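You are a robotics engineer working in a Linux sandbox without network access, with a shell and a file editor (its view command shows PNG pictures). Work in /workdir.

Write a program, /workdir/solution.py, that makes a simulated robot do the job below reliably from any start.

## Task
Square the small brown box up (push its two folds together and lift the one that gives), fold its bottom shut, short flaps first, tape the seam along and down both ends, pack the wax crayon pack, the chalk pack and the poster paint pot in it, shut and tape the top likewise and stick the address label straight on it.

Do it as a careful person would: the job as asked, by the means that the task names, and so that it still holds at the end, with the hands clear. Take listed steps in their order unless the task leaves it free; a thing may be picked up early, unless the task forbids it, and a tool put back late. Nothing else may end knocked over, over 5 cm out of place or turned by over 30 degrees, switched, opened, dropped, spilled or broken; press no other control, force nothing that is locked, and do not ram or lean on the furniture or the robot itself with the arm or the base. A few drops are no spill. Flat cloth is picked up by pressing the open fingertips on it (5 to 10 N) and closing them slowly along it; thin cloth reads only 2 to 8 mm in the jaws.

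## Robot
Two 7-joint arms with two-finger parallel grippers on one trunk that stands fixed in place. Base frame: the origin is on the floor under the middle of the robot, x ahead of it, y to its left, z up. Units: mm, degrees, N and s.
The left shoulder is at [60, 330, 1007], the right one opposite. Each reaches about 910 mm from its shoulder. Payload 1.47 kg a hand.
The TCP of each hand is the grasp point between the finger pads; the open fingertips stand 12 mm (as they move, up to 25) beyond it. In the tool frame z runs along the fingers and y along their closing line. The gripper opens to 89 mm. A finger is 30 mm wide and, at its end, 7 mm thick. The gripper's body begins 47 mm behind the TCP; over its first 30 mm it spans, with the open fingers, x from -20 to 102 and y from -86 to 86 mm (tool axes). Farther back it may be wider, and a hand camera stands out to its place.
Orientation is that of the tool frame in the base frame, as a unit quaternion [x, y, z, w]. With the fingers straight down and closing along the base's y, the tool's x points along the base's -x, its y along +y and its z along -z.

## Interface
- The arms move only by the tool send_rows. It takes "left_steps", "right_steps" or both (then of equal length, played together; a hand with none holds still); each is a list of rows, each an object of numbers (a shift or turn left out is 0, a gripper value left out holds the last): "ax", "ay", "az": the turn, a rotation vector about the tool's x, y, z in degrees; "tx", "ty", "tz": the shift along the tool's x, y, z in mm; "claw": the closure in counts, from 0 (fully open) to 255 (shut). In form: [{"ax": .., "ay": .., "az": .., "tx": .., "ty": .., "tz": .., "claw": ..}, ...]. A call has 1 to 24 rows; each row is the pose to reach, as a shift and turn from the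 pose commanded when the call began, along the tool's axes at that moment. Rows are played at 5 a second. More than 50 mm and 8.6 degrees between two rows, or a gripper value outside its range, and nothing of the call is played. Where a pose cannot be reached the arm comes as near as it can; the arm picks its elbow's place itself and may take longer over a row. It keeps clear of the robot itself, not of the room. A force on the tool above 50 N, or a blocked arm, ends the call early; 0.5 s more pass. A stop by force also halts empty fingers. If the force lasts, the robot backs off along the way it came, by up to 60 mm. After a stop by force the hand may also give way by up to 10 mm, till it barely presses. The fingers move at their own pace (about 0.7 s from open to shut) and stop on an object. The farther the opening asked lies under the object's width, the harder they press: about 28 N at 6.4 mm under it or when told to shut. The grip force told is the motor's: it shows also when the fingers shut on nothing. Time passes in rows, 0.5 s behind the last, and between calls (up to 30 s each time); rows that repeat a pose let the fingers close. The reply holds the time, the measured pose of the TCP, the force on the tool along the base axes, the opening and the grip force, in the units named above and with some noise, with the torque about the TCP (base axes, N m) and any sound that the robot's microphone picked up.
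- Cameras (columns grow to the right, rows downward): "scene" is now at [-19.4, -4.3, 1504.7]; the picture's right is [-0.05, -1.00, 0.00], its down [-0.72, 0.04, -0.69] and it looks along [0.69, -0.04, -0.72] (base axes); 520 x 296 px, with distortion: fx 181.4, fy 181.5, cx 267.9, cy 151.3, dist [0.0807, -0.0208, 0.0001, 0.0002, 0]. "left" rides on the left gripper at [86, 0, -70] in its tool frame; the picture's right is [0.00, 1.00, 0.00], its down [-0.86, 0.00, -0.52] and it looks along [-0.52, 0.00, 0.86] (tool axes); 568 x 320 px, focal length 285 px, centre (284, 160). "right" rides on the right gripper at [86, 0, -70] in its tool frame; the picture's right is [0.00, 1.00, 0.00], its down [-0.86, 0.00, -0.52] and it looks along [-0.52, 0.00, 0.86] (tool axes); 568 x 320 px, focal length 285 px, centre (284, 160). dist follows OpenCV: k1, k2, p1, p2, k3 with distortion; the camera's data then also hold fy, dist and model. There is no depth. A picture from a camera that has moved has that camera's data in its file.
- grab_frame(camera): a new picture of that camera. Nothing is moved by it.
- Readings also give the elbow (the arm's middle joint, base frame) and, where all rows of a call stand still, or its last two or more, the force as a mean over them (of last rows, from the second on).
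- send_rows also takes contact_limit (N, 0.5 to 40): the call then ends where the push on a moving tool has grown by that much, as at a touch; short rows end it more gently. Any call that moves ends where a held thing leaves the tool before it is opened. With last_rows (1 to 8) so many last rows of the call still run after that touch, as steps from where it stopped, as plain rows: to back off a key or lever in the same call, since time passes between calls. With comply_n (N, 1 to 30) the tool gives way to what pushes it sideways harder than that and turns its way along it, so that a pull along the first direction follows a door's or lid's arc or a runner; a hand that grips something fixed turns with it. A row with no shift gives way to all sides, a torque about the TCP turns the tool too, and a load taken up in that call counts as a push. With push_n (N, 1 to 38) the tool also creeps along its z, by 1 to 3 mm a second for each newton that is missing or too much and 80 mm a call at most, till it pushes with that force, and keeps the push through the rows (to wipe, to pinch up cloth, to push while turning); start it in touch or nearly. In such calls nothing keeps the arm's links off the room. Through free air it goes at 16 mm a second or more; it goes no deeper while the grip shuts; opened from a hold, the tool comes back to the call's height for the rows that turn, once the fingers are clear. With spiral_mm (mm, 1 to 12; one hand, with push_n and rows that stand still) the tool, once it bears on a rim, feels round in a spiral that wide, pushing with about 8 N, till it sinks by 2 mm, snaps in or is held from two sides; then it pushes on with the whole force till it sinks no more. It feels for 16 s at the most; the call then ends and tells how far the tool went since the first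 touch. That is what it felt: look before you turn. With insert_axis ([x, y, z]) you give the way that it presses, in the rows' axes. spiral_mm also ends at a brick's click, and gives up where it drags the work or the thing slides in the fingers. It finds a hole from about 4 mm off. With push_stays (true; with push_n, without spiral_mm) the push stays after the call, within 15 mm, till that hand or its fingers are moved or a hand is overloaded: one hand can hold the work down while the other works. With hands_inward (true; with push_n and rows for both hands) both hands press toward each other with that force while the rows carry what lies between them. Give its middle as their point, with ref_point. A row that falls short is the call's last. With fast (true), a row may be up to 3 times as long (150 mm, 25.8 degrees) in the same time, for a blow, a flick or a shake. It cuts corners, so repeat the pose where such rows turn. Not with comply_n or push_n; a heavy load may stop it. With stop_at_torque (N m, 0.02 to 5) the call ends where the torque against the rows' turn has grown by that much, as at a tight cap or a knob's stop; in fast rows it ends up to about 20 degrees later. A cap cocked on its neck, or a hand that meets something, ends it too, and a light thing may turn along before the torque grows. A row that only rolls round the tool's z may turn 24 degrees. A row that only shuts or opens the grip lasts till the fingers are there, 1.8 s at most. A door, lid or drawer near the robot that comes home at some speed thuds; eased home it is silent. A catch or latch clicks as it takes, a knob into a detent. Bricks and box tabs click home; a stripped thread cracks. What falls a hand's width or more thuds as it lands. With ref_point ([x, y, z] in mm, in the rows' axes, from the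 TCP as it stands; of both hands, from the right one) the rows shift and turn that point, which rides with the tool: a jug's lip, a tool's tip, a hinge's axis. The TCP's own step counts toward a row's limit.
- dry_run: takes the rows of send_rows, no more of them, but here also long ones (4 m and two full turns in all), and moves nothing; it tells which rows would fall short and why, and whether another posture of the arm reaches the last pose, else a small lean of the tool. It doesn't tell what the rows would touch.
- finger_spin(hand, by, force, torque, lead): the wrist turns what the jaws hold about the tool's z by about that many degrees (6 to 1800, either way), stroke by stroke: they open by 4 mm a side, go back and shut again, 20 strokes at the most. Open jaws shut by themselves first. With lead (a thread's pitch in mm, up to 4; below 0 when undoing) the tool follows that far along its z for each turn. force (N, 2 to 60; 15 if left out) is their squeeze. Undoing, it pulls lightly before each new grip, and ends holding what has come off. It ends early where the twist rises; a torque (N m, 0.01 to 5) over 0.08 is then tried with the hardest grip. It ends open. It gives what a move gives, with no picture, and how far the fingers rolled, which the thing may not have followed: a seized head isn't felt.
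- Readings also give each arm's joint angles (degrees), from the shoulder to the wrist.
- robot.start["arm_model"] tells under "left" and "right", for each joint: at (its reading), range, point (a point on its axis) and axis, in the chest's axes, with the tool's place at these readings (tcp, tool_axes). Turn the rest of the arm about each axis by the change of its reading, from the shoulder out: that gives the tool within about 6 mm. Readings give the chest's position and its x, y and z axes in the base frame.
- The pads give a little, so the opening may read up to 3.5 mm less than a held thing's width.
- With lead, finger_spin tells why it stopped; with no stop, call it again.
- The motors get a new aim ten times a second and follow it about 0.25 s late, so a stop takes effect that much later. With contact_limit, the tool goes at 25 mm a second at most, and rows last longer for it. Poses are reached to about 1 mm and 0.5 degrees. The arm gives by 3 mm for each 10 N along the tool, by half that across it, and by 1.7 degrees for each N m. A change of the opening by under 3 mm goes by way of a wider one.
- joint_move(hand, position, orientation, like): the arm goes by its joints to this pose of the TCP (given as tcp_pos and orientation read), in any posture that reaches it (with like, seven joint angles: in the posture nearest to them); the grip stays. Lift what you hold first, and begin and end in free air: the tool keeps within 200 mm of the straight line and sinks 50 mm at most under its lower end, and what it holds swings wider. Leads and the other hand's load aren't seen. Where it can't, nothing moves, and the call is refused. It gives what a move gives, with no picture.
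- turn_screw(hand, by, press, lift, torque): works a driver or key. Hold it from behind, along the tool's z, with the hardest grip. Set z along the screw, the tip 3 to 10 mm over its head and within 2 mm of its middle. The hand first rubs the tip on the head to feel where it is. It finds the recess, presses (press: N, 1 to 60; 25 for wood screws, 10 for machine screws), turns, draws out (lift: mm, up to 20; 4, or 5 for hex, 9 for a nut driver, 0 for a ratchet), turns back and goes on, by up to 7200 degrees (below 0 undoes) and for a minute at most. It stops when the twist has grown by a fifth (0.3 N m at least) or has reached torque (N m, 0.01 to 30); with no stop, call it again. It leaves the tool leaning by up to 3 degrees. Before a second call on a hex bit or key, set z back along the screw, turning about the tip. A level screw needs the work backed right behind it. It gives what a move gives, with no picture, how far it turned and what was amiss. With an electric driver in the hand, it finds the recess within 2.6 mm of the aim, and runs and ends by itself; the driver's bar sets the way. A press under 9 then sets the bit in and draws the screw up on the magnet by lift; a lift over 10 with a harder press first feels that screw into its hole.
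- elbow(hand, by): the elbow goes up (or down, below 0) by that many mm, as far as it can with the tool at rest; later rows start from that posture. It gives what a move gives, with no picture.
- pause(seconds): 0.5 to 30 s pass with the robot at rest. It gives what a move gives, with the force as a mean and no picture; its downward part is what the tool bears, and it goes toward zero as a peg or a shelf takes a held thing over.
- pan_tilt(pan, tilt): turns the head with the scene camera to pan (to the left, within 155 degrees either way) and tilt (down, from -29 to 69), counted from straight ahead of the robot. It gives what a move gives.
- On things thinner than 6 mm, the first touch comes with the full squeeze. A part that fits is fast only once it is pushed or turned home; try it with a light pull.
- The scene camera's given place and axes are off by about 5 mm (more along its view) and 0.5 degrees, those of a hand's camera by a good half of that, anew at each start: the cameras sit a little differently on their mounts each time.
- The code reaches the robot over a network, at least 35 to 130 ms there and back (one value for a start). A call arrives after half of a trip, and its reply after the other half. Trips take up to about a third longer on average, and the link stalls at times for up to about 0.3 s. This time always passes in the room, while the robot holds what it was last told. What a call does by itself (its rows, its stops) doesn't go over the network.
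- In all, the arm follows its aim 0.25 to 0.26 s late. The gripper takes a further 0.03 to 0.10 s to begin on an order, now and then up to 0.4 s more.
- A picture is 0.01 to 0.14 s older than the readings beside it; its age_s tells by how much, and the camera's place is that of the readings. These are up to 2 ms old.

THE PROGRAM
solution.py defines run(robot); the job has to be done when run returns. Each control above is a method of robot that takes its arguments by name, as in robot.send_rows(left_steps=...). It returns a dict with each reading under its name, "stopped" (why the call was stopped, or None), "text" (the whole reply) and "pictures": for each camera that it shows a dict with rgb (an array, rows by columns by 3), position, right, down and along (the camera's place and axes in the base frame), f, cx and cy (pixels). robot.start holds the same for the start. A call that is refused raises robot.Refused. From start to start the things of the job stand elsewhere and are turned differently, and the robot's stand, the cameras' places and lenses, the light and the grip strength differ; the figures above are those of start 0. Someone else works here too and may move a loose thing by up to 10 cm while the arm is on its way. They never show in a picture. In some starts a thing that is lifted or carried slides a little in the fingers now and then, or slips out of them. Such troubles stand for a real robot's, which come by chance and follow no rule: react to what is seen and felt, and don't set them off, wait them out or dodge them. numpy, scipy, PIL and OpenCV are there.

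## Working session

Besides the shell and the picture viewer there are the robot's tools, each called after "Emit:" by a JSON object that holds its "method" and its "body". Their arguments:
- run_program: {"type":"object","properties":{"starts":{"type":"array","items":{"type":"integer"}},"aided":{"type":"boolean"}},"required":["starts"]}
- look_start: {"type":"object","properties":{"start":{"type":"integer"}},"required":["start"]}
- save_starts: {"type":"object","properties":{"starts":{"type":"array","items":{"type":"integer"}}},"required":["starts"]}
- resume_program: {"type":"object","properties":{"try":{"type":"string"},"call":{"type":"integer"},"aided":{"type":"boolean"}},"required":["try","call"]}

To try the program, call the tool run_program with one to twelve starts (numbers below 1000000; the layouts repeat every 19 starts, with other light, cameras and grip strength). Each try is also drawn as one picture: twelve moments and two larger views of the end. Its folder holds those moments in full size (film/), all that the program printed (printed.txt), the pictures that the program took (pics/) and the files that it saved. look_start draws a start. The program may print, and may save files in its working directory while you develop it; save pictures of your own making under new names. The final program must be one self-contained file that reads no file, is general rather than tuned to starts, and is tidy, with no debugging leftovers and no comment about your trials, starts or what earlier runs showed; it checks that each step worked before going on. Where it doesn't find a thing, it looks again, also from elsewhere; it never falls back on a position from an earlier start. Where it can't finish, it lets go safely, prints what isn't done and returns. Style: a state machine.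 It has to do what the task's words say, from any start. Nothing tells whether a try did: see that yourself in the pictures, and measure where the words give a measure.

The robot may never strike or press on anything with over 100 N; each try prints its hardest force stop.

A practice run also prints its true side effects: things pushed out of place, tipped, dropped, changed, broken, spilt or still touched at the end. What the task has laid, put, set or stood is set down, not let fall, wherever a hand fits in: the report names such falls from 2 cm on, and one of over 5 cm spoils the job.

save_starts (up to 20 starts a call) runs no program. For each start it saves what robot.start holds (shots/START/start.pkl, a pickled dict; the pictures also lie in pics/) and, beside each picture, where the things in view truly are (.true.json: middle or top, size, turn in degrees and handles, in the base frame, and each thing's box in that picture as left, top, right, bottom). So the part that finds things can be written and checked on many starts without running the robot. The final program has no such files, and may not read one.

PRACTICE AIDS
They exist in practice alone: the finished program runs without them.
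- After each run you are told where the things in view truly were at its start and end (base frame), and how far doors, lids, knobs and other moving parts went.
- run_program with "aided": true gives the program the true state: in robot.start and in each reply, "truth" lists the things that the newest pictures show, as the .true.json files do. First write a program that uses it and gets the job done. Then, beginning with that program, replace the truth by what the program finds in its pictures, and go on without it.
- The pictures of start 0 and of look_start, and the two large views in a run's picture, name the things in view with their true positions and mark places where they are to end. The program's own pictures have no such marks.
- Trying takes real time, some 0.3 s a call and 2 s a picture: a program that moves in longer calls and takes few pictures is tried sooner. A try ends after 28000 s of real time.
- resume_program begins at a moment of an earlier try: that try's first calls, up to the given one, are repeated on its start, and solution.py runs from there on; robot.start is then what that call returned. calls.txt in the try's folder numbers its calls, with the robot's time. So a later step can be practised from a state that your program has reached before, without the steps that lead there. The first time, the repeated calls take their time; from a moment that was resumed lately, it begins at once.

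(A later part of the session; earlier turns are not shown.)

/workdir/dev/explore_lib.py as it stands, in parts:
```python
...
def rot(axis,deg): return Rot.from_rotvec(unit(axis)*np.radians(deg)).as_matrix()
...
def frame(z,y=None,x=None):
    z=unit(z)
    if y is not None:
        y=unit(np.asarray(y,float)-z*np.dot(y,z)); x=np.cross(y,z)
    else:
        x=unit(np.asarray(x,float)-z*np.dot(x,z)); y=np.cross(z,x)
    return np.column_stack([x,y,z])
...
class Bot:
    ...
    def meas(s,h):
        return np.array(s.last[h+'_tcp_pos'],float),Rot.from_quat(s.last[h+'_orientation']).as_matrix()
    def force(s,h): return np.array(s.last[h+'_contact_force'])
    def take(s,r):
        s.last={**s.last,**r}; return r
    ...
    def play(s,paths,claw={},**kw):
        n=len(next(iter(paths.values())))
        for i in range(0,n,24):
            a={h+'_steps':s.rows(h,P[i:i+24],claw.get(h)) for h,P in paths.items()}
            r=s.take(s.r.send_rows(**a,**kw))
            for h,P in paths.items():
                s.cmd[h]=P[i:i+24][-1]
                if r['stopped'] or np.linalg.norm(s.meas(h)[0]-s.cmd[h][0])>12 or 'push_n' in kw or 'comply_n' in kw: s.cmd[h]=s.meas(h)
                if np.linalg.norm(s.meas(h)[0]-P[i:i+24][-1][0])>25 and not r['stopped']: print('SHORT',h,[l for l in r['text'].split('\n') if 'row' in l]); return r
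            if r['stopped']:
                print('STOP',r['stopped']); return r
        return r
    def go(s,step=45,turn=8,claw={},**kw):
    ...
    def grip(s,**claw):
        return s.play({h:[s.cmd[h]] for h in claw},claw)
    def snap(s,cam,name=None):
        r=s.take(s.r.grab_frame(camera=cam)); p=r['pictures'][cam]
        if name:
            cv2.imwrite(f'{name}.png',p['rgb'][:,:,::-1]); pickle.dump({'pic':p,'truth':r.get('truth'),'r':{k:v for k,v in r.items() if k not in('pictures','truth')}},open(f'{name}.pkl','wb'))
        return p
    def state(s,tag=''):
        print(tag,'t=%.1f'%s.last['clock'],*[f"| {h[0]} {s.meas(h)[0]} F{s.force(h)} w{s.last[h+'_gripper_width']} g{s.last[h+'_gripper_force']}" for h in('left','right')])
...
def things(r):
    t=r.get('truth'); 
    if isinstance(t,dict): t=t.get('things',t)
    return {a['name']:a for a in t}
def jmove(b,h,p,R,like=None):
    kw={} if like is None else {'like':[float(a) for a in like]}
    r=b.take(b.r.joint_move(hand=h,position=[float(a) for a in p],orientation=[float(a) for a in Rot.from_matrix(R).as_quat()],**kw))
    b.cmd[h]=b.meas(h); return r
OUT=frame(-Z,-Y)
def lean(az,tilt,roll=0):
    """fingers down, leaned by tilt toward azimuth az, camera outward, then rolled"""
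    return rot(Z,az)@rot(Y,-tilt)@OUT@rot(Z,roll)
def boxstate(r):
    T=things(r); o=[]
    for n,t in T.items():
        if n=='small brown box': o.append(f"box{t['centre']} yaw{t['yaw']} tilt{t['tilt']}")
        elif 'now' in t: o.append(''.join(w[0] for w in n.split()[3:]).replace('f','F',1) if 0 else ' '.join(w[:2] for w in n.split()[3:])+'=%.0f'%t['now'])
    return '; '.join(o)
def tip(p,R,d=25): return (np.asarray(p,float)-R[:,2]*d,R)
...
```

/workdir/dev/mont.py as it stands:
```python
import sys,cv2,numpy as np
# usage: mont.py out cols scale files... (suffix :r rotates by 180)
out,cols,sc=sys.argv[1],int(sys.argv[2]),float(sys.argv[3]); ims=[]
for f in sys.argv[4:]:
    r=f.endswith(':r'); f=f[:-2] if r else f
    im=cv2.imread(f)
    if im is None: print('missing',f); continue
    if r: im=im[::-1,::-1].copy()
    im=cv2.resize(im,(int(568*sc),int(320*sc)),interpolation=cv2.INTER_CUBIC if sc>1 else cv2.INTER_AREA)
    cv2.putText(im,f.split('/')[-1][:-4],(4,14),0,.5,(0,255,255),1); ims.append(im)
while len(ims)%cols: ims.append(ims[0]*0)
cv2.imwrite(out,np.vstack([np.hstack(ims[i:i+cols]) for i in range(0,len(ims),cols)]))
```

View /workdir/m.png

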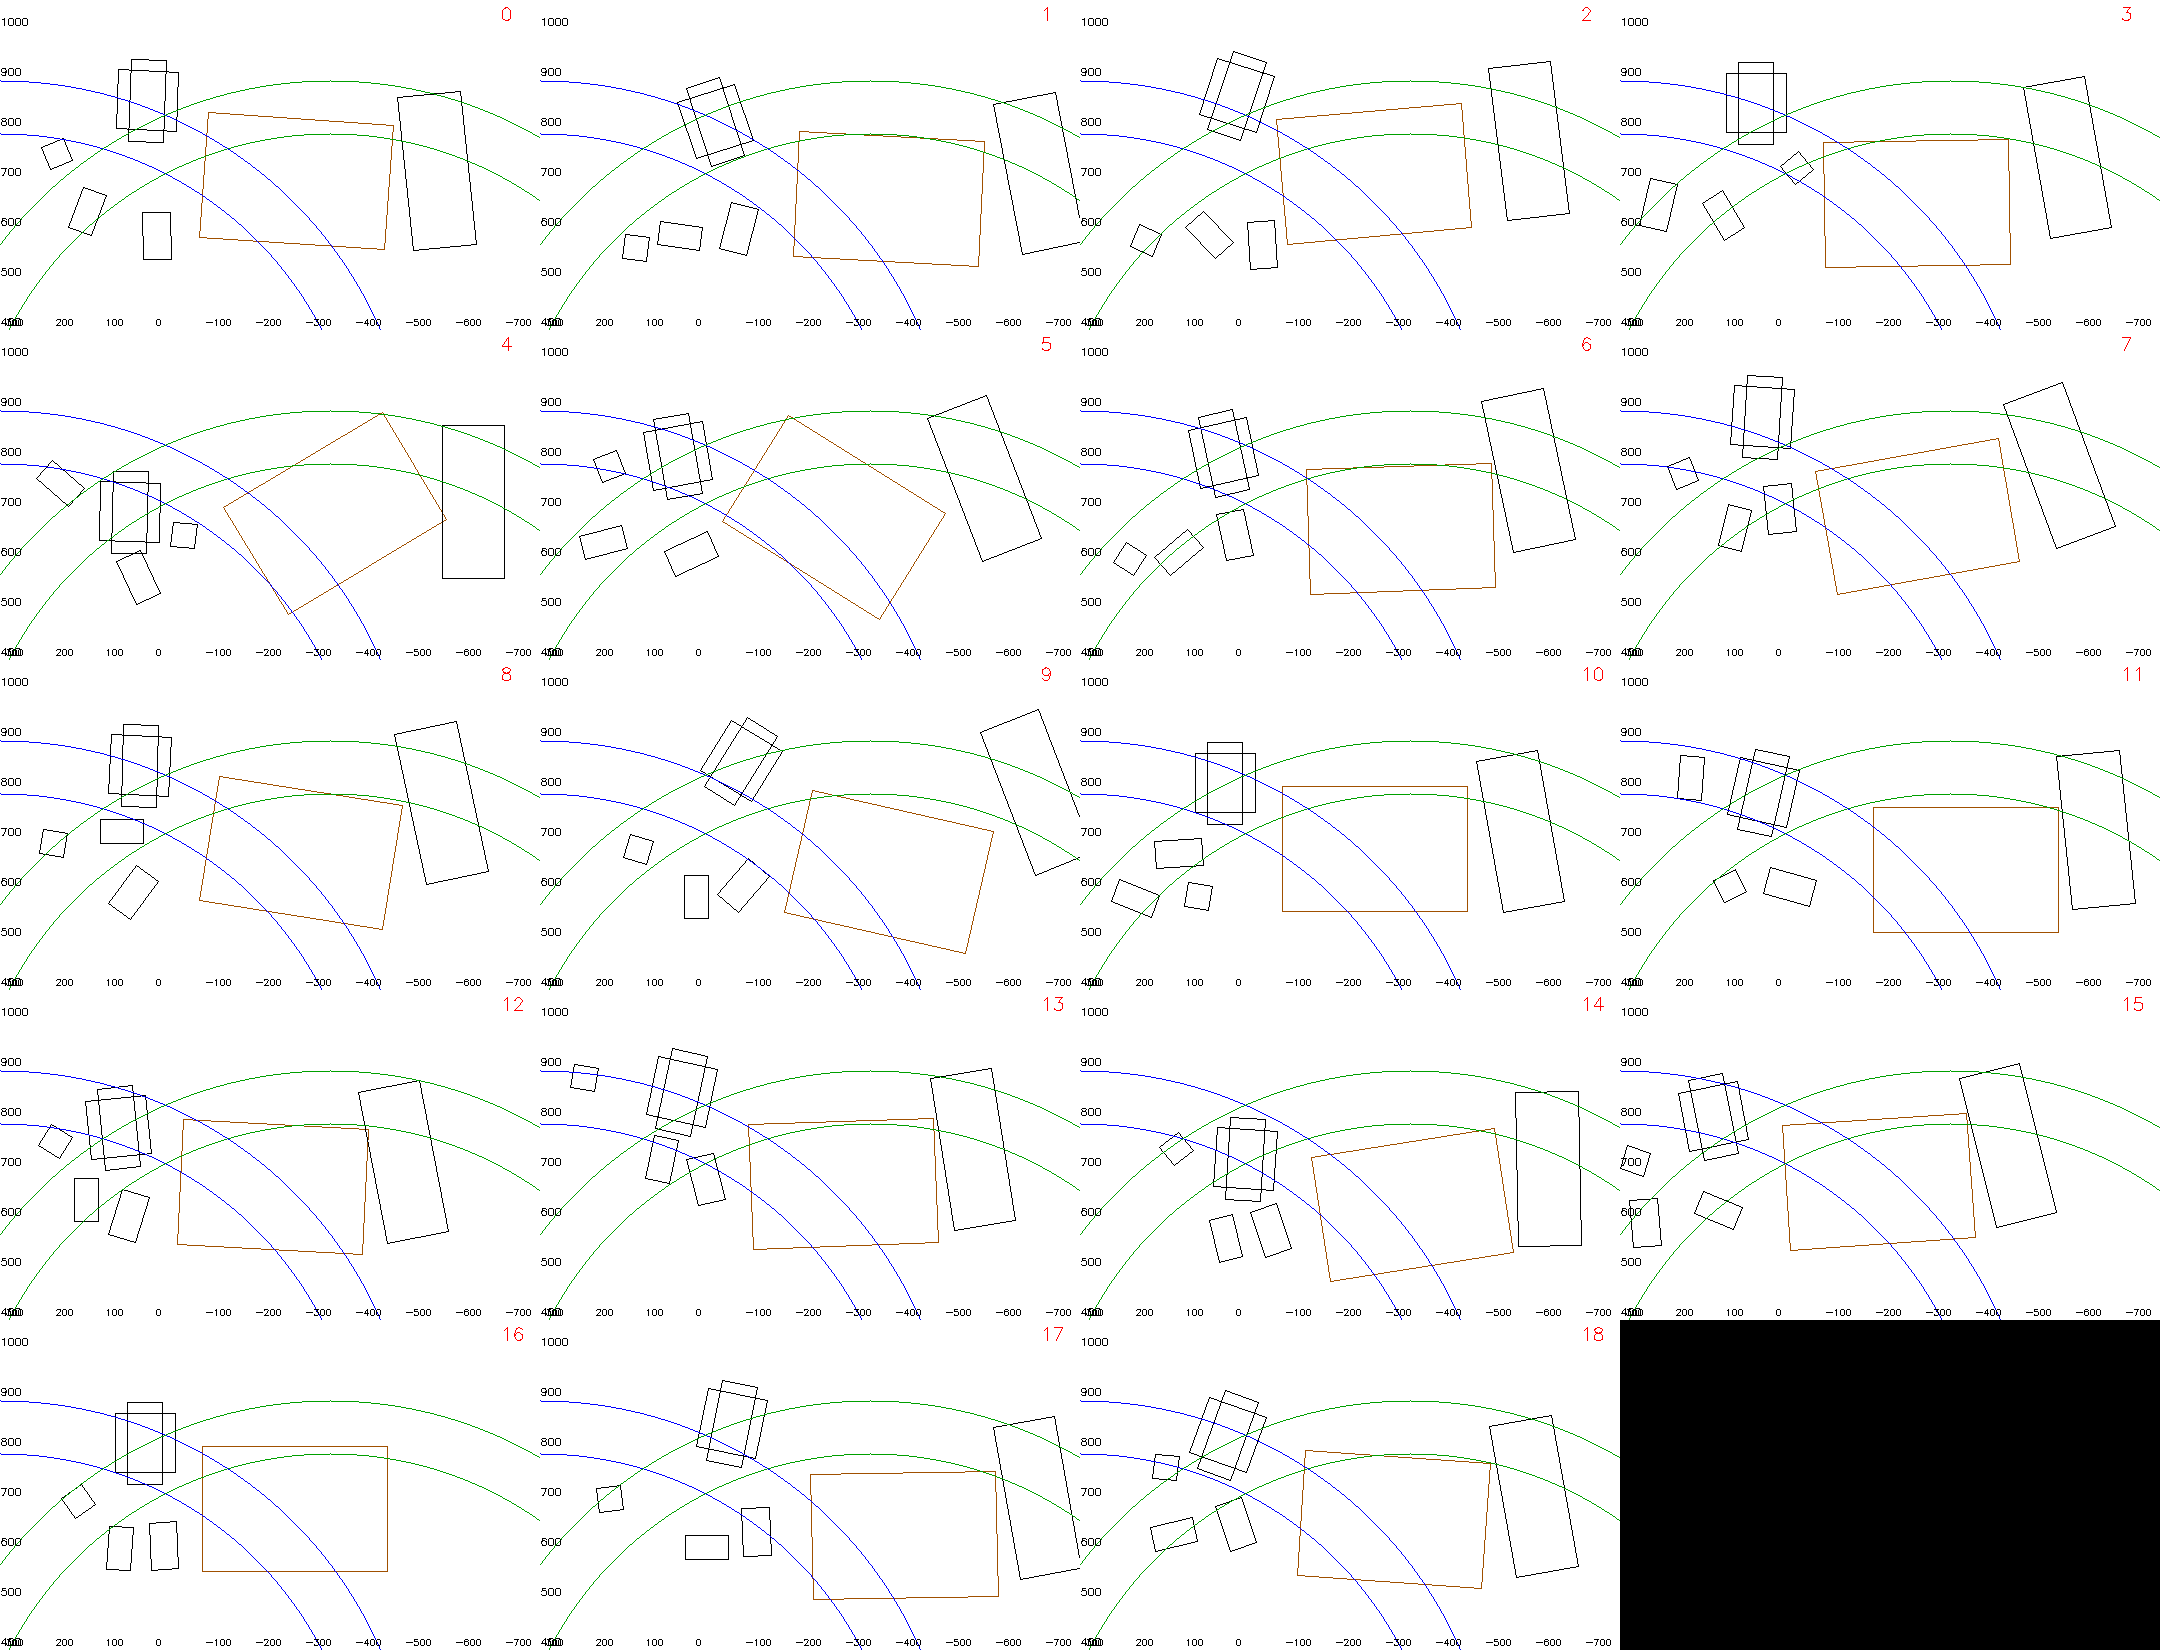

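```bash
cd /workdir; cat >> dev/explore_lib.py <<'E'
def claw_of(w): return float(np.clip(255*(1-w/89.),0,255))
def dual(b,pts,step=10,**kw):
    """pts: list of dict hand->(p,R); densified"""
    paths={h:[] for h in pts[0]}; cur={h:b.cmd[h] for h in paths}
    for g in pts:
        n=1
        for h,(p,R) in g.items():
            n=max(n,int(np.ceil(np.linalg.norm(p-cur[h][0])/step)),int(np.ceil(Rot.from_matrix(cur[h][1].T@R).magnitude()*57.3/6)))
        for h,(p,R) in g.items():
            p0,R0=cur[h]; rv=Rot.from_matrix(R0.T@R).as_rotvec()
            paths[h]+=[(p0+(p-p0)*k/n,R0@Rot.from_rotvec(rv*k/n).as_matrix()) for k in range(1,n+1)]
            cur[h]=(np.asarray(p,float),R)
    return b.play(paths,**kw)
def rep(b,tag=''):
    b.state(tag); print('     ',boxstate(b.last))
E
cat > dev/e8.py <<'E'
def run(robot):
    b=Bot(robot)
    RL=frame(lean(-33,30)[:,2],y=-Y); RR=rot(X,25)@rot(Y,-10)@OUT
    print(RR)
    jmove(b,'left',[550,50,980],RL,[0,0,0,90,0,90,0])
    jmove(b,'right',[600,-460,980],RR,[0,0,0,90,0,90,0])
    b.grip(left=255,right=claw_of(30))
    b.snap('scene'); b.state()
    w=b.last['right_gripper_width']
    Q=lambda p:(np.asarray(p,float)-RR@np.array([0,w/2,25.]),RR)   # outer pad corner
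    b.go(left=tip([668,-58,780],RL),right=Q([668,-460,780])); b.state()
    b.go(left=tip([668,-58,720],RL),contact_limit=3); b.state('ltouch')
    b.go(right=Q([668,-460,720]),contact_limit=3); b.state('rtouch'); print('Q',b.meas('right')[0]+RR@np.array([0,w/2,25.]))
    pl=b.cmd['left'][0]+[0,0,1.5]; pr=b.cmd['right'][0]+[0,0,1]
    b.go(left=(pl+[0,-12,0],RL),right=(pr,RR)); rep(b,'lin')
    pl=b.cmd['left'][0]
    b.go(right=(pr+[0,40,0],RR),contact_limit=3); rep(b,'rin'); p0=b.meas('right')[0]
    b.go(right=(p0+[0,26,0],RR),step=8); rep(b,'comp'); b.snap('right','r0')
    for a,m,s in [(6,26,0),(12,24,0),(20,18,5),(30,14,20),(45,11,50),(60,11,90),(75,11,120)]:
        t=np.radians(a)
        dual(b,[dict(left=(pl+[0,-s,0],RL),right=(p0+[0,150*(1-np.cos(t))+m-s,150*np.sin(t)-5-(0 if a<60 else 4 if a<70 else 8)],RR))]); rep(b,a)
        if a in(30,75): b.snap('scene'); b.snap('right','r%d'%a)
    b.go(left=(b.cmd['left'][0]+[-20,40,10],RL),step=10); rep(b,'leftoff')
    b.go(left=(np.array([520,50,950.]),RL)); rep(b,'leftoff')
    for a in [90,105,120,135,150,158]:
        t=np.radians(a)
        dual(b,[dict(right=(p0+[0,150*(1-np.cos(t))+5-s,150*np.sin(t)-13],RR))]); rep(b,a)
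    b.snap('scene')
    for a in [140,120,100,90]:
        t=np.radians(a)
        dual(b,[dict(right=(p0+[0,150*(1-np.cos(t))-s,150*np.sin(t)-5],RR))]); rep(b,a)
    b.go(right=(b.cmd['right'][0]+[0,-30,30],RR),step=10); rep(b)
    b.take(robot.pause(seconds=5)); rep(b)
E
cat dev/explore_lib.py dev/e8.py > solution.py
```

```text
(no output)
```

Emit:
{"method": "run_program", "body": {"starts": [16], "aided": true}}

```text
start 16: the program ran to its end; ended at 61 s after 37 calls; force stops 2, the hardest at 52 N; side effects: none; picture: runs/013_start16/film.png
truly, at the start (base frame, mm): small brown box middle [673.0, -185.0, 734.0], turned -90.0 degrees; wax crayon pack middle [598.0, 2.0, 741.0], turned -87.0 degrees; small brown box inside top [628.0, -185.0, 810.0], turned -90.0 degrees; chalk pack middle [593.0, 90.0, 748.0], turned -94.0 degrees; poster paint pot middle [687.0, 173.0, 758.0], turned -54.0 degrees; address label middle [803.0, 40.0, 805.0], turned -90.0 degrees; small brown box front bottom flap middle [584.0, -185.0, 734.0], turned to 0.0 degrees (shut 90.0, open 0.0); small brown box left bottom flap middle [588.0, -150.0, 740.0], turned to 0.0 degrees (shut 90.0, open 0.0); small brown box back bottom flap middle [584.0, -335.0, 743.0], turned to 0.0 degrees (shut 90.0, open 0.0); small brown box left wall middle [673.0, -150.0, 740.0], turned to 2.0 degrees (shut 90.0, open 0.0); label feeder middle [804.0, 40.0, 767.0], turned -90.0 degrees; small brown box back wall middle [673.0, -335.0, 743.0], turned to 178.0 degrees (shut 90.0, open 0.0)
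truly, at the end (base frame, mm): small brown box middle [693.0, -93.0, 734.0], turned -95.0 degrees; wax crayon pack middle [617.0, 108.0, 741.0], turned -93.0 degrees; small brown box inside top [648.0, -89.0, 811.0], turned -95.0 degrees; chalk pack middle [604.0, 160.0, 748.0], turned -93.0 degrees; poster paint pot middle [687.0, 173.0, 758.0], turned -54.0 degrees; address label middle [820.0, 121.0, 805.0], turned -96.0 degrees; red tape gun middle [707.0, -551.0, 759.0], turned 10.0 degrees; small brown box left bottom flap middle [611.0, -51.0, 741.0], turned to -0.5 degrees (shut 90.0, open 0.0); small brown box right wall middle [677.0, -278.0, 736.0], turned to 2.0 degrees (shut 90.0, open 0.0); small brown box front bottom flap middle [604.0, -85.0, 734.0], turned to 0.5 degrees (shut 90.0, open 0.0); small brown box right top flap middle [761.0, -285.0, 737.0], turned to 0.1 degrees (shut 90.0, open 0.0); small brown box right bottom flap middle [592.0, -270.0, 736.0], turned to 0.2 degrees (shut 90.0, open 0.0); small brown box back wall middle [680.0, -242.0, 743.0], turned to 178.0 degrees (shut 90.0, open 0.0); small brown box left wall middle [696.0, -58.0, 740.0], turned to 2.0 degrees (shut 90.0, open 0.0); small brown box back top flap middle [768.0, -250.0, 743.0], turned to 0.3 degrees (shut 90.0, open 0.0); small brown box back bottom flap middle [591.0, -235.0, 743.0], turned to 0.0 degrees (shut 90.0, open 0.0)
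truly, parts that move: small brown box front bottom flap turns from 90 (shut) to 0 (open) degrees: 0 at the start, 0 to 4.5 on the way, 0.5 at the end; small brown box left bottom flap turns from 90 (shut) to 0 (open) degrees: 0 at the start, -3.9 to 0 on the way, -0.5 at the end; small brown box back bottom flap turns from 90 (shut) to 0 (open) degrees: 0 at the start, -0.4 to 0 on the way, 0 at the end; small brown box left wall turns from 90 (shut) to 0 (open) degrees: 2 at the start, 2 to 2.1 on the way, 2 at the end; small brown box back wall turns from 90 (shut) to 0 (open) degrees: 178 at the start, 178 to 178 on the way, 178 at the end; small brown box left top flap turns from 90 (shut) to 0 (open) degrees: 0 at the start, 0 to 6.6 on the way, 0.5 at the end; small brown box front top flap turns from 90 (shut) to 0 (open) degrees: 0 at the start, -6.6 to 0 on the way, -0.1 at the end; small brown box back top flap turns from 90 (shut) to 0 (open) degrees: 0 at the start, -0.1 to 0.3 on the way, 0.3 at the end
0.0 g0.0 | r [ 666.9 -357.5  893.4] F[ 0.5 -3.8  4.3] w35.7 g15.4
      box[686.0, -145.0, 780.0] yaw-92.0 tilt25; ri wa=2; ba wa=178; ri to fl=0; ba bo fl=-0; ba to fl=-0; le bo fl=-0; fr bo fl=1; fr to fl=-1; le wa=2
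150 t=44.2 | l [520.3  48.1 943.1] F[-0.7  0.8 -0.8] w0.0 g0.1 | r [ 665.  -296.1  830.6] F[ -3.7 -13.2   8.4] w41.2 g27.8
      box[691.0, -64.0, 758.0] yaw-94.0 tilt14; ri wa=2; ba wa=178; ri to fl=0; ba bo fl=-0; ba to fl=-0; le bo fl=-1; fr bo fl=1; fr to fl=-2; le wa=2; le to fl=3
158 t=45.6 | l [520.1  47.7 943.2] F[ 1.  -0.1  0.1] w0.0 g0.1 | r [ 661.  -269.6  807.8] F[ -2.9 -15.7   7.7] w44.6 g27.9
      box[691.0, -34.0, 752.0] yaw-95.0 tilt10; ri wa=2; ba wa=178; ri to fl=0; ba bo fl=-0; ba to fl=-0; le bo fl=-2; fr bo fl=3; le wa=2; fr to fl=-7; le to fl=7
140 t=48.1 | l [520.3  47.9 943.1] F[ 0.2 -0.7 -0.1] w0.0 g0.0 | r [ 659.5 -280.9  854.1] F[ 0.3 -0.1  1.5] w34.7 g15.3
      box[687.0, -47.0, 772.0] yaw-94.0 tilt17; ri wa=2; ba wa=178; ri to fl=0; ba bo fl=-0; ba to fl=-0; le bo fl=-4; fr bo fl=4; le wa=2; fr to fl=-2
STOP stopped in row 7 (right hand): the held thing left the tool; the commanded pose is now the measured one
120 t=50.6 | l [520.3  48.  943.1] F[ 0.6 -0.1  0. ] w0.0 g0.1 | r [ 663.2 -336.4  890.5] F[ 0.3  0.2 -0.6] w29.5 g0.0
      box[693.0, -93.0, 734.0] yaw-95.0 tilt0; ri wa=2; ba wa=178; ri to fl=0; ba bo fl=0; ba to fl=0; le bo fl=-0; fr bo fl=0; le wa=2; fr to fl=-0
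100 t=52.4 | l [520.3  48.  943. ] F[-0.4 -0.1  0. ] w0.0 g0.1 | r [ 663.3 -383.7  908.8] F[ 0.5 -0.2  0. ] w29.5 g0.1
      box[693.0, -93.0, 734.0] yaw-95.0 tilt0; ri wa=2; ba wa=178; ri to fl=0; ba bo fl=0; ba to fl=0; le bo fl=-0; fr bo fl=0; le wa=2; le to fl=0
90 t=53.6 | l [520.3  48.  943.1] F[ 0.4  0.5 -0.3] w0.0 g0.0 | r [ 663.3 -410.2  910.5] F[ 0.  -0.2  0.2] w29.5 g0.0
      box[693.0, -93.0, 734.0] yaw-95.0 tilt0; ri wa=2; ri to fl=0; ba wa=178; le bo fl=-0; ba bo fl=0; ba to fl=0; fr bo fl=0; le wa=2; le to fl=0
 t=55.3 | l [520.3  48.  943.1] F[-0.1 -0.4 -0.9] w0.0 g0.2 | r [ 662.9 -440.   940.3] F[0.6 0.2 0. ] w29.5 g0.1
      box[693.0, -93.0, 734.0] yaw-95.0 tilt0; le bo fl=-0; ri wa=2; fr bo fl=0; ri to fl=0; ba wa=178; le wa=2; ba to fl=0; ba bo fl=0; le to fl=0
 t=60.9 | l [520.3  48.  943.1] F[ 0.7  0.4 -0.5] w0.0 g0.1 | r [ 662.9 -439.6  940.3] F[-0.8  1.2  0.1] w29.5 g0.1
      box[693.0, -93.0, 734.0] yaw-95.0 tilt0; le bo fl=-0; ri wa=2; fr bo fl=0; ri to fl=0; ba wa=178; le wa=2; ba to fl=0; ba bo fl=0; le to fl=0
```

```bash
cd /workdir; cut -c1-150 runs/013_start16/printed.txt | sed -n 4,42p;  python dev/mont.py m.png 3 1 runs/013_start16/{r0,r30,r75}.png
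```

```text
 t=8.7 | l [550.1  49.9 980.1] F[ 1.2 -0.3 -0.1] w0.2 g22.6 | r [ 599.9 -460.2  980.2] F[ 0.5  0.1 -0.4] w29.6 g0.0
 t=10.8 | l [656.7 -49.9 803.4] F[-1.1 -0.6 -0.7] w0.2 g23.1 | r [ 663.3 -455.2  809.5] F[-0.5  0.   0.2] w29.6 g0.0
STOP stopped in row 2 (left hand): the force on the tool changed by as much as was asked; the commanded pose now lies on the row's line, as far along 
ltouch t=13.5 | l [656.2 -51.  760.6] F[ 0.4 -0.2  1. ] w0.2 g22.4 | r [ 663.1 -455.3  810. ] F[ 0.3 -0.4 -0.5] w29.6 g0.0
STOP stopped in row 2 (right hand): the force on the tool changed by as much as was asked; the commanded pose now lies on the row's line, as far along
rtouch t=16.3 | l [655.9 -50.8 760.6] F[ 0.3 -0.5  1.4] w0.2 g22.6 | r [ 662.3 -455.8  765.1] F[0.5 0.  2. ] w29.6 g0.0
Q [ 666.6 -458.8  736.5]
lin t=17.2 | l [655.  -63.4 761.2] F[-0.3  0.5  0. ] w0.2 g23.2 | r [ 662.3 -455.9  765.1] F[-0.1  0.2  0.7] w29.6 g0.2
      box[673.0, -187.0, 734.0] yaw-90.0 tilt0; le wa=2; le bo fl=0; ba wa=178; le to fl=0; ba bo fl=0; fr bo fl=0; ba to fl=0; fr to fl=0
STOP stopped in row 1 (right hand): the force on the tool changed by as much as was asked; the commanded pose now lies on the row's line, as far along
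rin t=18.9 | l [656.3 -62.1 761.9] F[-0.3  1.3  0.1] w0.2 g22.8 | r [ 662.6 -440.6  765.6] F[-0.4 -0.6 -0.3] w29.6 g0.2
      box[673.0, -184.0, 734.0] yaw-90.0 tilt0; le wa=2; ba wa=178; le bo fl=0; ba bo fl=0; le to fl=0; fr bo fl=0; ba to fl=0; fr to fl=0
comp t=20.4 | l [659.9 -51.6 761.5] F[ 0.1 11.8  1.6] w0.2 g22.6 | r [ 662.2 -426.8  765.8] F[  0.3 -12.1  -0.9] w31.4 g6.0
      box[676.0, -172.0, 734.0] yaw-91.0 tilt0; le wa=2; ba wa=178; le bo fl=0; ba bo fl=0; le to fl=0; fr bo fl=0; ba to fl=0; fr to fl=0
6 t=22.1 | l [661.7 -45.8 761.5] F[-0.5 16.9  2.9] w0.2 g22.9 | r [ 662.9 -419.6  777.6] F[ -0.5 -17.9  -0.1] w32.8 g8.5
      box[677.0, -166.0, 737.0] yaw-91.0 tilt2; ri wa=2; le wa=2; ri bo fl=-0; ba wa=178; le bo fl=0; ri to fl=-0; ba bo fl=0; le to fl=0; fr bo fl=0
12 t=23.1 | l [660.4 -53.5 761.7] F[ 0.9 25.5  2.9] w0.2 g22.6 | r [ 663.1 -425.   794.3] F[ -0.1 -22.2   1.2] w33.5 g10.7
      box[677.0, -172.0, 742.0] yaw-91.0 tilt4; ri wa=2; le wa=2; ri bo fl=-0; le bo fl=0; ba wa=178; ri to fl=-0; le to fl=0; ba bo fl=0; fr bo fl=0
20 t=24.3 | l [659.3 -59.5 762. ] F[ 0.1 25.5  4.1] w0.2 g22.4 | r [ 663.6 -429.4  815.6] F[ -0.1 -22.5   1.5] w33.1 g10.1
      box[676.0, -178.0, 748.0] yaw-90.0 tilt8; ri wa=2; le wa=2; le bo fl=0; ri bo fl=-0; ba wa=178; ri to fl=-0; le to fl=0; ba bo fl=0; fr bo fl=0
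30 t=25.6 | l [659.1 -74.4 762.3] F[-1.3 27.   3.6] w0.2 g22.8 | r [ 664.2 -439.3  840.6] F[  0.3 -23.    4.1] w33.1 g10.1
      box[676.0, -192.0, 756.0] yaw-90.0 tilt12; ri wa=2; le wa=2; le bo fl=0; ri bo fl=-0; ba wa=178; ri to fl=-0; le to fl=0; ba bo fl=0; fr bo fl=0
45 t=27.6 | l [661.8 -98.2 762.1] F[-1.  35.8  6.1] w0.2 g22.6 | r [ 662.3 -439.4  872. ] F[  0.4 -26.8   9.3] w33.1 g13.6
      box[678.0, -211.0, 771.0] yaw-91.0 tilt20; ri wa=2; le wa=2; ri bo fl=-0; ba wa=178; le bo fl=-0; ri to fl=0; ba bo fl=0; le to fl=0; fr bo fl=0
STOP stopped in row 6 (left hand): the force on the tool passed its limit at 50 N (the readings are from after the stop); the commanded pose is now th
60 t=29.4 | l [ 662.6 -125.7  761.2] F[-0.4  3.  -0.7] w0.2 g22.4 | r [ 662.7 -457.   892. ] F[ 0.1 -3.6  1. ] w33.7 g14.9
      box[678.0, -239.0, 779.0] yaw-91.0 tilt24; ri wa=2; le wa=2; ri bo fl=-0; ba wa=178; le bo fl=-0; ri to fl=0; ba bo fl=0; le to fl=0; fr bo fl=0
SHORT left []
75 t=31.2 | l [ 670.2 -150.   761.5] F[-3.9 41.6  8.5] w4.0 g8.7 | r [ 663.3 -465.6  911.8] F[ -0.3 -28.4  15.8] w33.7 g14.9
      box[683.0, -256.0, 785.0] yaw-92.0 tilt28; ri wa=2; le wa=2; ri bo fl=-0; ba wa=178; le bo fl=-0; ri to fl=0; ba bo fl=0; le to fl=0; fr bo fl=0
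SHORT left []
leftoff t=33.1 | l [ 639.5 -142.6  778.7] F[-0.8  3.4  8.2] w0.0 g0.0 | r [ 662.2 -440.7  898.6] F[-0.9 -5.3  3.1] w34.6 g16.2
      box[665.0, -225.0, 781.0] yaw-87.0 tilt26; le wa=2; ri wa=2; le bo fl=-0; ba wa=178; fr bo fl=0; ri to fl=0; le to fl=0; ba bo fl=0; fr to fl=-0
leftoff t=35.3 | l [520.2  48.4 942.8] F[-0.4  0.2 -0.4] w0.0 g0.0 | r [ 662.6 -436.8  896.3] F[-0.7  0.2  1.5] w34.3 g15.9
      box[666.0, -221.0, 780.0] yaw-87.0 tilt25; ri wa=2; ba wa=178; ri to fl=0; ba bo fl=0; ba to fl=-0; fr bo fl=0; fr to fl=-0; le wa=2; le bo fl=-
90 t=37.2 | l [520.6  48.  942.8] F[ 0.  -0.3  1. ] w0.0 g0.1 | r [ 661.9 -384.8  906.1] F[ 0.  -1.3  1.9] w34.3 g15.1
      box[662.0, -172.0, 783.0] yaw-86.0 tilt27; ri wa=2; ba wa=178; ri to fl=0; ba bo fl=0; ba to fl=-0; fr bo fl=0; le bo fl=-0; fr to fl=-0; le wa=
105 t=38.2 | l [520.6  48.  942.8] F[-0.7  0.1  0.1] w0.0 g0.0 | r [ 662.9 -366.7  898.2] F[ 0.2 -0.1  3.2] w34.3 g15.7
      box[666.0, -151.0, 781.0] yaw-87.0 tilt25; ri wa=2; ba wa=178; ri to fl=0; ba bo fl=0; ba to fl=-0; le bo fl=-0; fr bo fl=0; fr to fl=-0; le wa=
```

View /workdir/m.png

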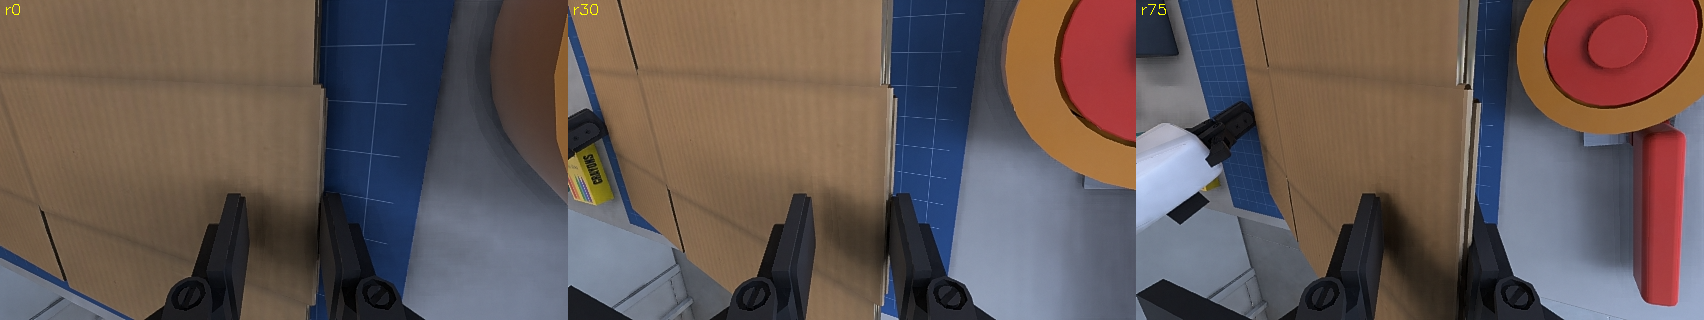

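```bash
cd /workdir; cat >> dev/explore_lib.py <<'E'
def bs(r):
    T=things(r); o=[]
    t=T.get('small brown box')
    if t: o.append(f"box{[round(a) for a in t['centre']]} y{t['yaw']:.0f} t{t['tilt']}")
    for n,t in sorted(T.items()):
        if 'now' in t and ('flap' in n and abs(t['now'])>1.5 or n.endswith('right wall') or (n.endswith('left wall') and 'small brown box right wall' not in T)): o.append(''.join(w[0] for w in n.split()[3:5])+'=%.0f'%t['now'])
    return ' '.join(o)
def rep(b,tag='',hands='lr'):
    f=lambda v:' '.join('%.0f'%a for a in v)
    print(tag,'t%.0f'%b.last['clock'],*[f"|{h[0]} {f(b.meas(h)[0])} F {f(b.force(h))} w{b.last[h+'_gripper_width']:.0f}" for h in('left','right') if h[0] in hands],'|',bs(b.last))
E
sed -i "s/print('STOP',r\['stopped'\]); return r/print('STOP',r['stopped'][:75]) if 'as much as' not in r['stopped'] else 0; return r/" dev/explore_lib.py
cat > dev/e9.py <<'E'
def run(robot):
    b=Bot(robot)
    RL=rot(Y,-28)@rot(X,-10)@OUT; RR=rot(X,-9)@rot(Z,-90)@OUT
    jmove(b,'left',[550,50,980],RL,[0,0,0,90,0,90,0])
    jmove(b,'right',[600,-460,980],RR,[0,0,0,90,0,90,0])
    b.grip(left=255,right=255)
    b.snap('scene')
    Q=lambda p:(np.asarray(p,float)-RR@np.array([-15,0,26.]),RR)
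    b.go(left=tip([678,-58,780],RL),right=Q([665,-458,780])); rep(b)
    b.go(left=tip([678,-58,720],RL),contact_limit=3); rep(b,'ltouch')
    b.go(right=Q([665,-458,720]),contact_limit=3); rep(b,'rtouch')
    pl=b.cmd['left'][0]+[0,0,.5]; pr=b.cmd['right'][0]+[0,0,1.5]
    b.go(left=(pl+[0,-12,0],RL),right=(pr,RR)); rep(b,'lin')
    pl=b.cmd['left'][0]
    b.go(right=(pr+[0,40,0],RR),contact_limit=3); rep(b,'rin'); p0=b.cmd['right'][0]
    b.go(right=(p0+[0,26,0],RR),step=8); rep(b,'comp'); b.snap('right','r0')
    for a,m in [(2,30),(4,32),(8,32),(12,30)]:
        t=np.radians(a)
        dual(b,[dict(right=(p0+[0,150*(1-np.cos(t))+m,150*np.sin(t)],RR))]); rep(b,a)
    if things(b.last)['small brown box right wall']['now']<4: return
    for a,m in [(20,18),(30,14),(45,11),(60,11),(75,11),(90,11)]:
        t=np.radians(a)
        dual(b,[dict(right=(p0+[0,150*(1-np.cos(t))+m,150*np.sin(t)-3],RR))]); rep(b,a)
        if a in(30,75): b.snap('scene'); b.snap('right','r%d'%a)
    for a,m in [(75,0),(60,-10),(45,-20),(35,-30)]:
        t=np.radians(a)
        dual(b,[dict(right=(p0+[0,150*(1-np.cos(t))+m,150*np.sin(t)+5],RR))]); rep(b,a)
    b.go(right=(b.cmd['right'][0]+[0,-20,100],RR),left=(pl+[-20,20,150],RL),step=20); rep(b)
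    b.snap('scene'); rep(b)
E
cat dev/explore_lib.py dev/e9.py > solution.py
```

```text
(no output)
```

Emit:
{"method": "run_program", "body": {"starts": [16], "aided": true}}

```text
start 16: the program ran to its end; ended at 45 s after 31 calls; force stops 0; side effects: none; picture: runs/014_start16/film.png
truly, at the start (base frame, mm): small brown box middle [673.0, -185.0, 734.0], turned -90.0 degrees; wax crayon pack middle [598.0, 2.0, 741.0], turned -87.0 degrees; small brown box inside top [628.0, -185.0, 810.0], turned -90.0 degrees; chalk pack middle [593.0, 90.0, 748.0], turned -94.0 degrees; poster paint pot middle [687.0, 173.0, 758.0], turned -54.0 degrees; address label middle [803.0, 40.0, 805.0], turned -90.0 degrees; small brown box front bottom flap middle [584.0, -185.0, 734.0], turned to 0.0 degrees (shut 90.0, open 0.0); small brown box left bottom flap middle [588.0, -150.0, 740.0], turned to 0.0 degrees (shut 90.0, open 0.0); small brown box back bottom flap middle [584.0, -335.0, 743.0], turned to 0.0 degrees (shut 90.0, open 0.0); small brown box left wall middle [673.0, -150.0, 740.0], turned to 2.0 degrees (shut 90.0, open 0.0); label feeder middle [804.0, 40.0, 767.0], turned -90.0 degrees; small brown box back wall middle [673.0, -335.0, 743.0], turned to 178.0 degrees (shut 90.0, open 0.0)
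truly, at the end (base frame, mm): small brown box middle [676.0, -194.0, 734.0], turned -91.0 degrees; wax crayon pack middle [598.0, 2.0, 741.0], turned -87.0 degrees; small brown box inside top [631.0, -193.0, 810.0], turned -91.0 degrees; chalk pack middle [593.0, 90.0, 748.0], turned -94.0 degrees; poster paint pot middle [687.0, 173.0, 758.0], turned -54.0 degrees; address label middle [803.0, 40.0, 805.0], turned -90.0 degrees; small brown box left wall middle [677.0, -132.0, 794.0], turned to 49.2 degrees (shut 90.0, open 0.0); small brown box left bottom flap middle [592.0, -131.0, 794.0], turned to 0.3 degrees (shut 90.0, open 0.0); small brown box left top flap middle [762.0, -133.0, 794.0], turned to 0.0 degrees (shut 90.0, open 0.0); small brown box right wall middle [673.0, -355.0, 791.0], turned to 49.2 degrees (shut 90.0, open 0.0); small brown box back wall middle [674.0, -292.0, 851.0], turned to 130.8 degrees (shut 90.0, open 0.0); small brown box right bottom flap middle [589.0, -353.0, 791.0], turned to -0.0 degrees (shut 90.0, open 0.0); red tape gun middle [707.0, -551.0, 759.0], turned 10.0 degrees; small brown box right top flap middle [758.0, -356.0, 791.0], turned to -0.0 degrees (shut 90.0, open 0.0); small brown box back bottom flap middle [586.0, -291.0, 851.0], turned to 0.0 degrees (shut 90.0, open 0.0); small brown box back top flap middle [763.0, -293.0, 851.0], turned to 0.0 degrees (shut 90.0, open 0.0)
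truly, parts that move: small brown box front bottom flap turns from 90 (shut) to 0 (open) degrees: 0 at the start, 0 to 0.2 on the way, 0.2 at the end; small brown box left bottom flap turns from 90 (shut) to 0 (open) degrees: 0 at the start, 0 to 0.3 on the way, 0.3 at the end; small brown box back bottom flap turns from 90 (shut) to 0 (open) degrees: 0 at the start, 0 to 0 on the way, 0 at the end; small brown box left wall turns from 90 (shut) to 0 (open) degrees: 2 at the start, 2 to 108.9 on the way, 49.2 at the end; small brown box back wall turns from 90 (shut) to 0 (open) degrees: 178 at the start, 71.1 to 178 on the way, 130.8 at the end; small brown box left top flap turns from 90 (shut) to 0 (open) degrees: 0 at the start, 0 to 0 on the way, 0 at the end; small brown box front top flap turns from 90 (shut) to 0 (open) degrees: 0 at the start, 0 to 0 on the way, 0 at the end; small brown box back top flap turns from 90 (shut) to 0 (open) degrees: 0 at the start, 0 to 0 on the way, 0 at the end
 t14 |l 667 -52 805 F 0 0 1 w0 |r 664 -468 810 F 1 -0 -0 w0 | box[673, -185, 734] y-90 t0 lw=2
ltouch t16 |l 667 -53 761 F 0 0 2 w0 |r 664 -468 810 F -0 -0 1 w0 | box[673, -185, 734] y-90 t0 lw=2
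rtouch t19 |l 667 -52 761 F 0 0 2 w0 |r 663 -469 758 F 1 -0 1 w0 | box[673, -185, 734] y-90 t0 lw=2
lin t21 |l 667 -65 761 F 0 -0 -0 w0 |r 663 -469 760 F 1 -1 -0 w0 | box[673, -185, 734] y-90 t0 lw=2
rin t22 |l 667 -64 761 F -0 1 -0 w0 |r 663 -457 759 F 0 -0 -0 w0 | box[673, -184, 734] y-90 t0 lw=2
comp t24 |l 672 -53 761 F 0 12 4 w0 |r 662 -444 760 F -0 -14 0 w0 | box[676, -172, 734] y-91 t0 lw=2
2 t25 |l 675 -44 761 F -0 20 4 w0 |r 663 -434 766 F -0 -22 1 w0 | box[678, -163, 734] y-91 t0 rw=4
4 t26 |l 675 -44 761 F -0 21 5 w0 |r 663 -433 772 F -1 -23 1 w0 | box[678, -162, 734] y-91 t0 rw=7
8 t27 |l 674 -43 761 F -0 21 5 w0 |r 663 -431 782 F -1 -23 3 w0 | box[678, -162, 734] y-91 t0 rw=11
12 t28 |l 675 -43 761 F -0 21 5 w0 |r 663 -429 794 F -0 -20 2 w0 | box[678, -162, 734] y-91 t0 rw=15
20 t29 |l 673 -48 760 F 0 16 4 w0 |r 665 -428 811 F 0 -13 4 w0 | box[678, -167, 734] y-91 t0 rw=22
30 t30 |l 673 -48 760 F 2 16 3 w0 |r 664 -419 833 F -0 -9 3 w0 | box[678, -168, 734] y-91 t0 rw=32
45 t32 |l 673 -48 760 F 0 16 2 w0 |r 665 -395 865 F -1 -6 2 w0 | box[678, -169, 734] y-91 t0 rw=47
60 t33 |l 671 -55 764 F -2 12 5 w0 |r 665 -368 888 F 1 -10 1 w0 | box[676, -184, 734] y-90 t0 rw=67
75 t35 |l 668 -60 761 F -1 5 1 w0 |r 664 -328 902 F -0 -5 0 w0 | box[673, -234, 736] y-90 t1 rw=102
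90 t37 |l 672 -47 760 F -4 23 2 w0 |r 664 -305 910 F 3 -23 1 w0 | box[675, -233, 746] y-90 t3 rw=109
75 t38 |l 672 -50 760 F 0 15 3 w0 |r 664 -335 910 F 1 -2 -1 w0 | box[675, -209, 738] y-91 t2 rw=88
60 t40 |l 672 -50 760 F 0 14 4 w0 |r 664 -380 893 F -0 0 1 w0 | box[676, -194, 734] y-91 t0 rw=66
45 t42 |l 672 -50 760 F -0 15 3 w0 |r 665 -421 869 F -0 1 1 w0 | box[676, -194, 734] y-91 t0 rw=49
35 t43 |l 672 -50 760 F -0 15 4 w0 |r 666 -448 849 F -1 0 -0 w0 | box[676, -194, 734] y-91 t0 rw=49
 t45 |l 647 -45 909 F 0 -0 1 w0 |r 666 -470 948 F -0 1 1 w0 | box[676, -194, 734] y-91 t0 rw=49
 t45 |l 647 -45 909 F 0 -0 1 w0 |r 666 -470 948 F -0 1 1 w0 | box[676, -194, 734] y-91 t0 rw=49
```

```bash
cd /workdir; cat >> dev/explore_lib.py <<'E'
def J(b,h): return np.round(b.last[h+'_joint angles']).astype(int)
def bendpose(A,th,s=140,roll=None,pre=0):
    t=np.radians(th); d=np.array([s+150*np.cos(t),150*np.sin(t)+1.75])
    full=np.degrees(np.arctan2(*d)); r=full if roll is None else roll
    M=rot(X,-r); return np.asarray(A,float)+M@np.array([0,-d[0],d[1]])-[0,0,pre], M@np.column_stack([-Y,-Z,X])
E
cat > dev/e10.py <<'E'
def run(robot):
    b=Bot(robot)
    b.go(left=(np.array([450,250,1050.]),b.cmd['left'][1]))
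    A=np.array([582,-84+2,735.5])
    p,R=bendpose(A,49.2,roll=0)
    b.go(right=(np.array([560,-400,1000.]),b.cmd['right'][1]))
    jmove(b,'right',p+[-110,0,60],R,[0,0,0,60,0,0,90]); print(J(b,'right'))
    b.grip(right=claw_of(55))
    b.go(right=(p+[-110,0,0],R)); print(J(b,'right')); b.snap('right','p0'); b.snap('scene')
    b.go(right=(p,R),step=25); rep(b,'in','r'); print(J(b,'right'))
    b.grip(right=255); rep(b,'pinch','r')
    A2=np.array([582,-200,736.5])
    dual(b,[dict(right=bendpose(A+(A2-A)*k+[0,0,2],49.2,roll=64.3*k)) for k in np.linspace(0,1,9)[1:]],step=25); rep(b,'rolled','r'); print(J(b,'right'))
    for a in[60,75,90,105,120,135,150]:
        dual(b,[dict(right=bendpose(A2,a,pre=2))],step=12); rep(b,a,'r'); print('   T',b.last['right_torque'])
    b.snap('scene'); b.snap('right','p1')
    for a in[135,120,105,90,75,60]:
        dual(b,[dict(right=bendpose(A2,a,pre=1))],step=12); rep(b,a,'r')
E
cat dev/explore_lib.py dev/e10.py > solution.py; tail -3 runs/014_start16/calls.txt
```

```text
29 42.9 s send_rows
30 45.2 s send_rows
31 45.3 s grab_frame
```

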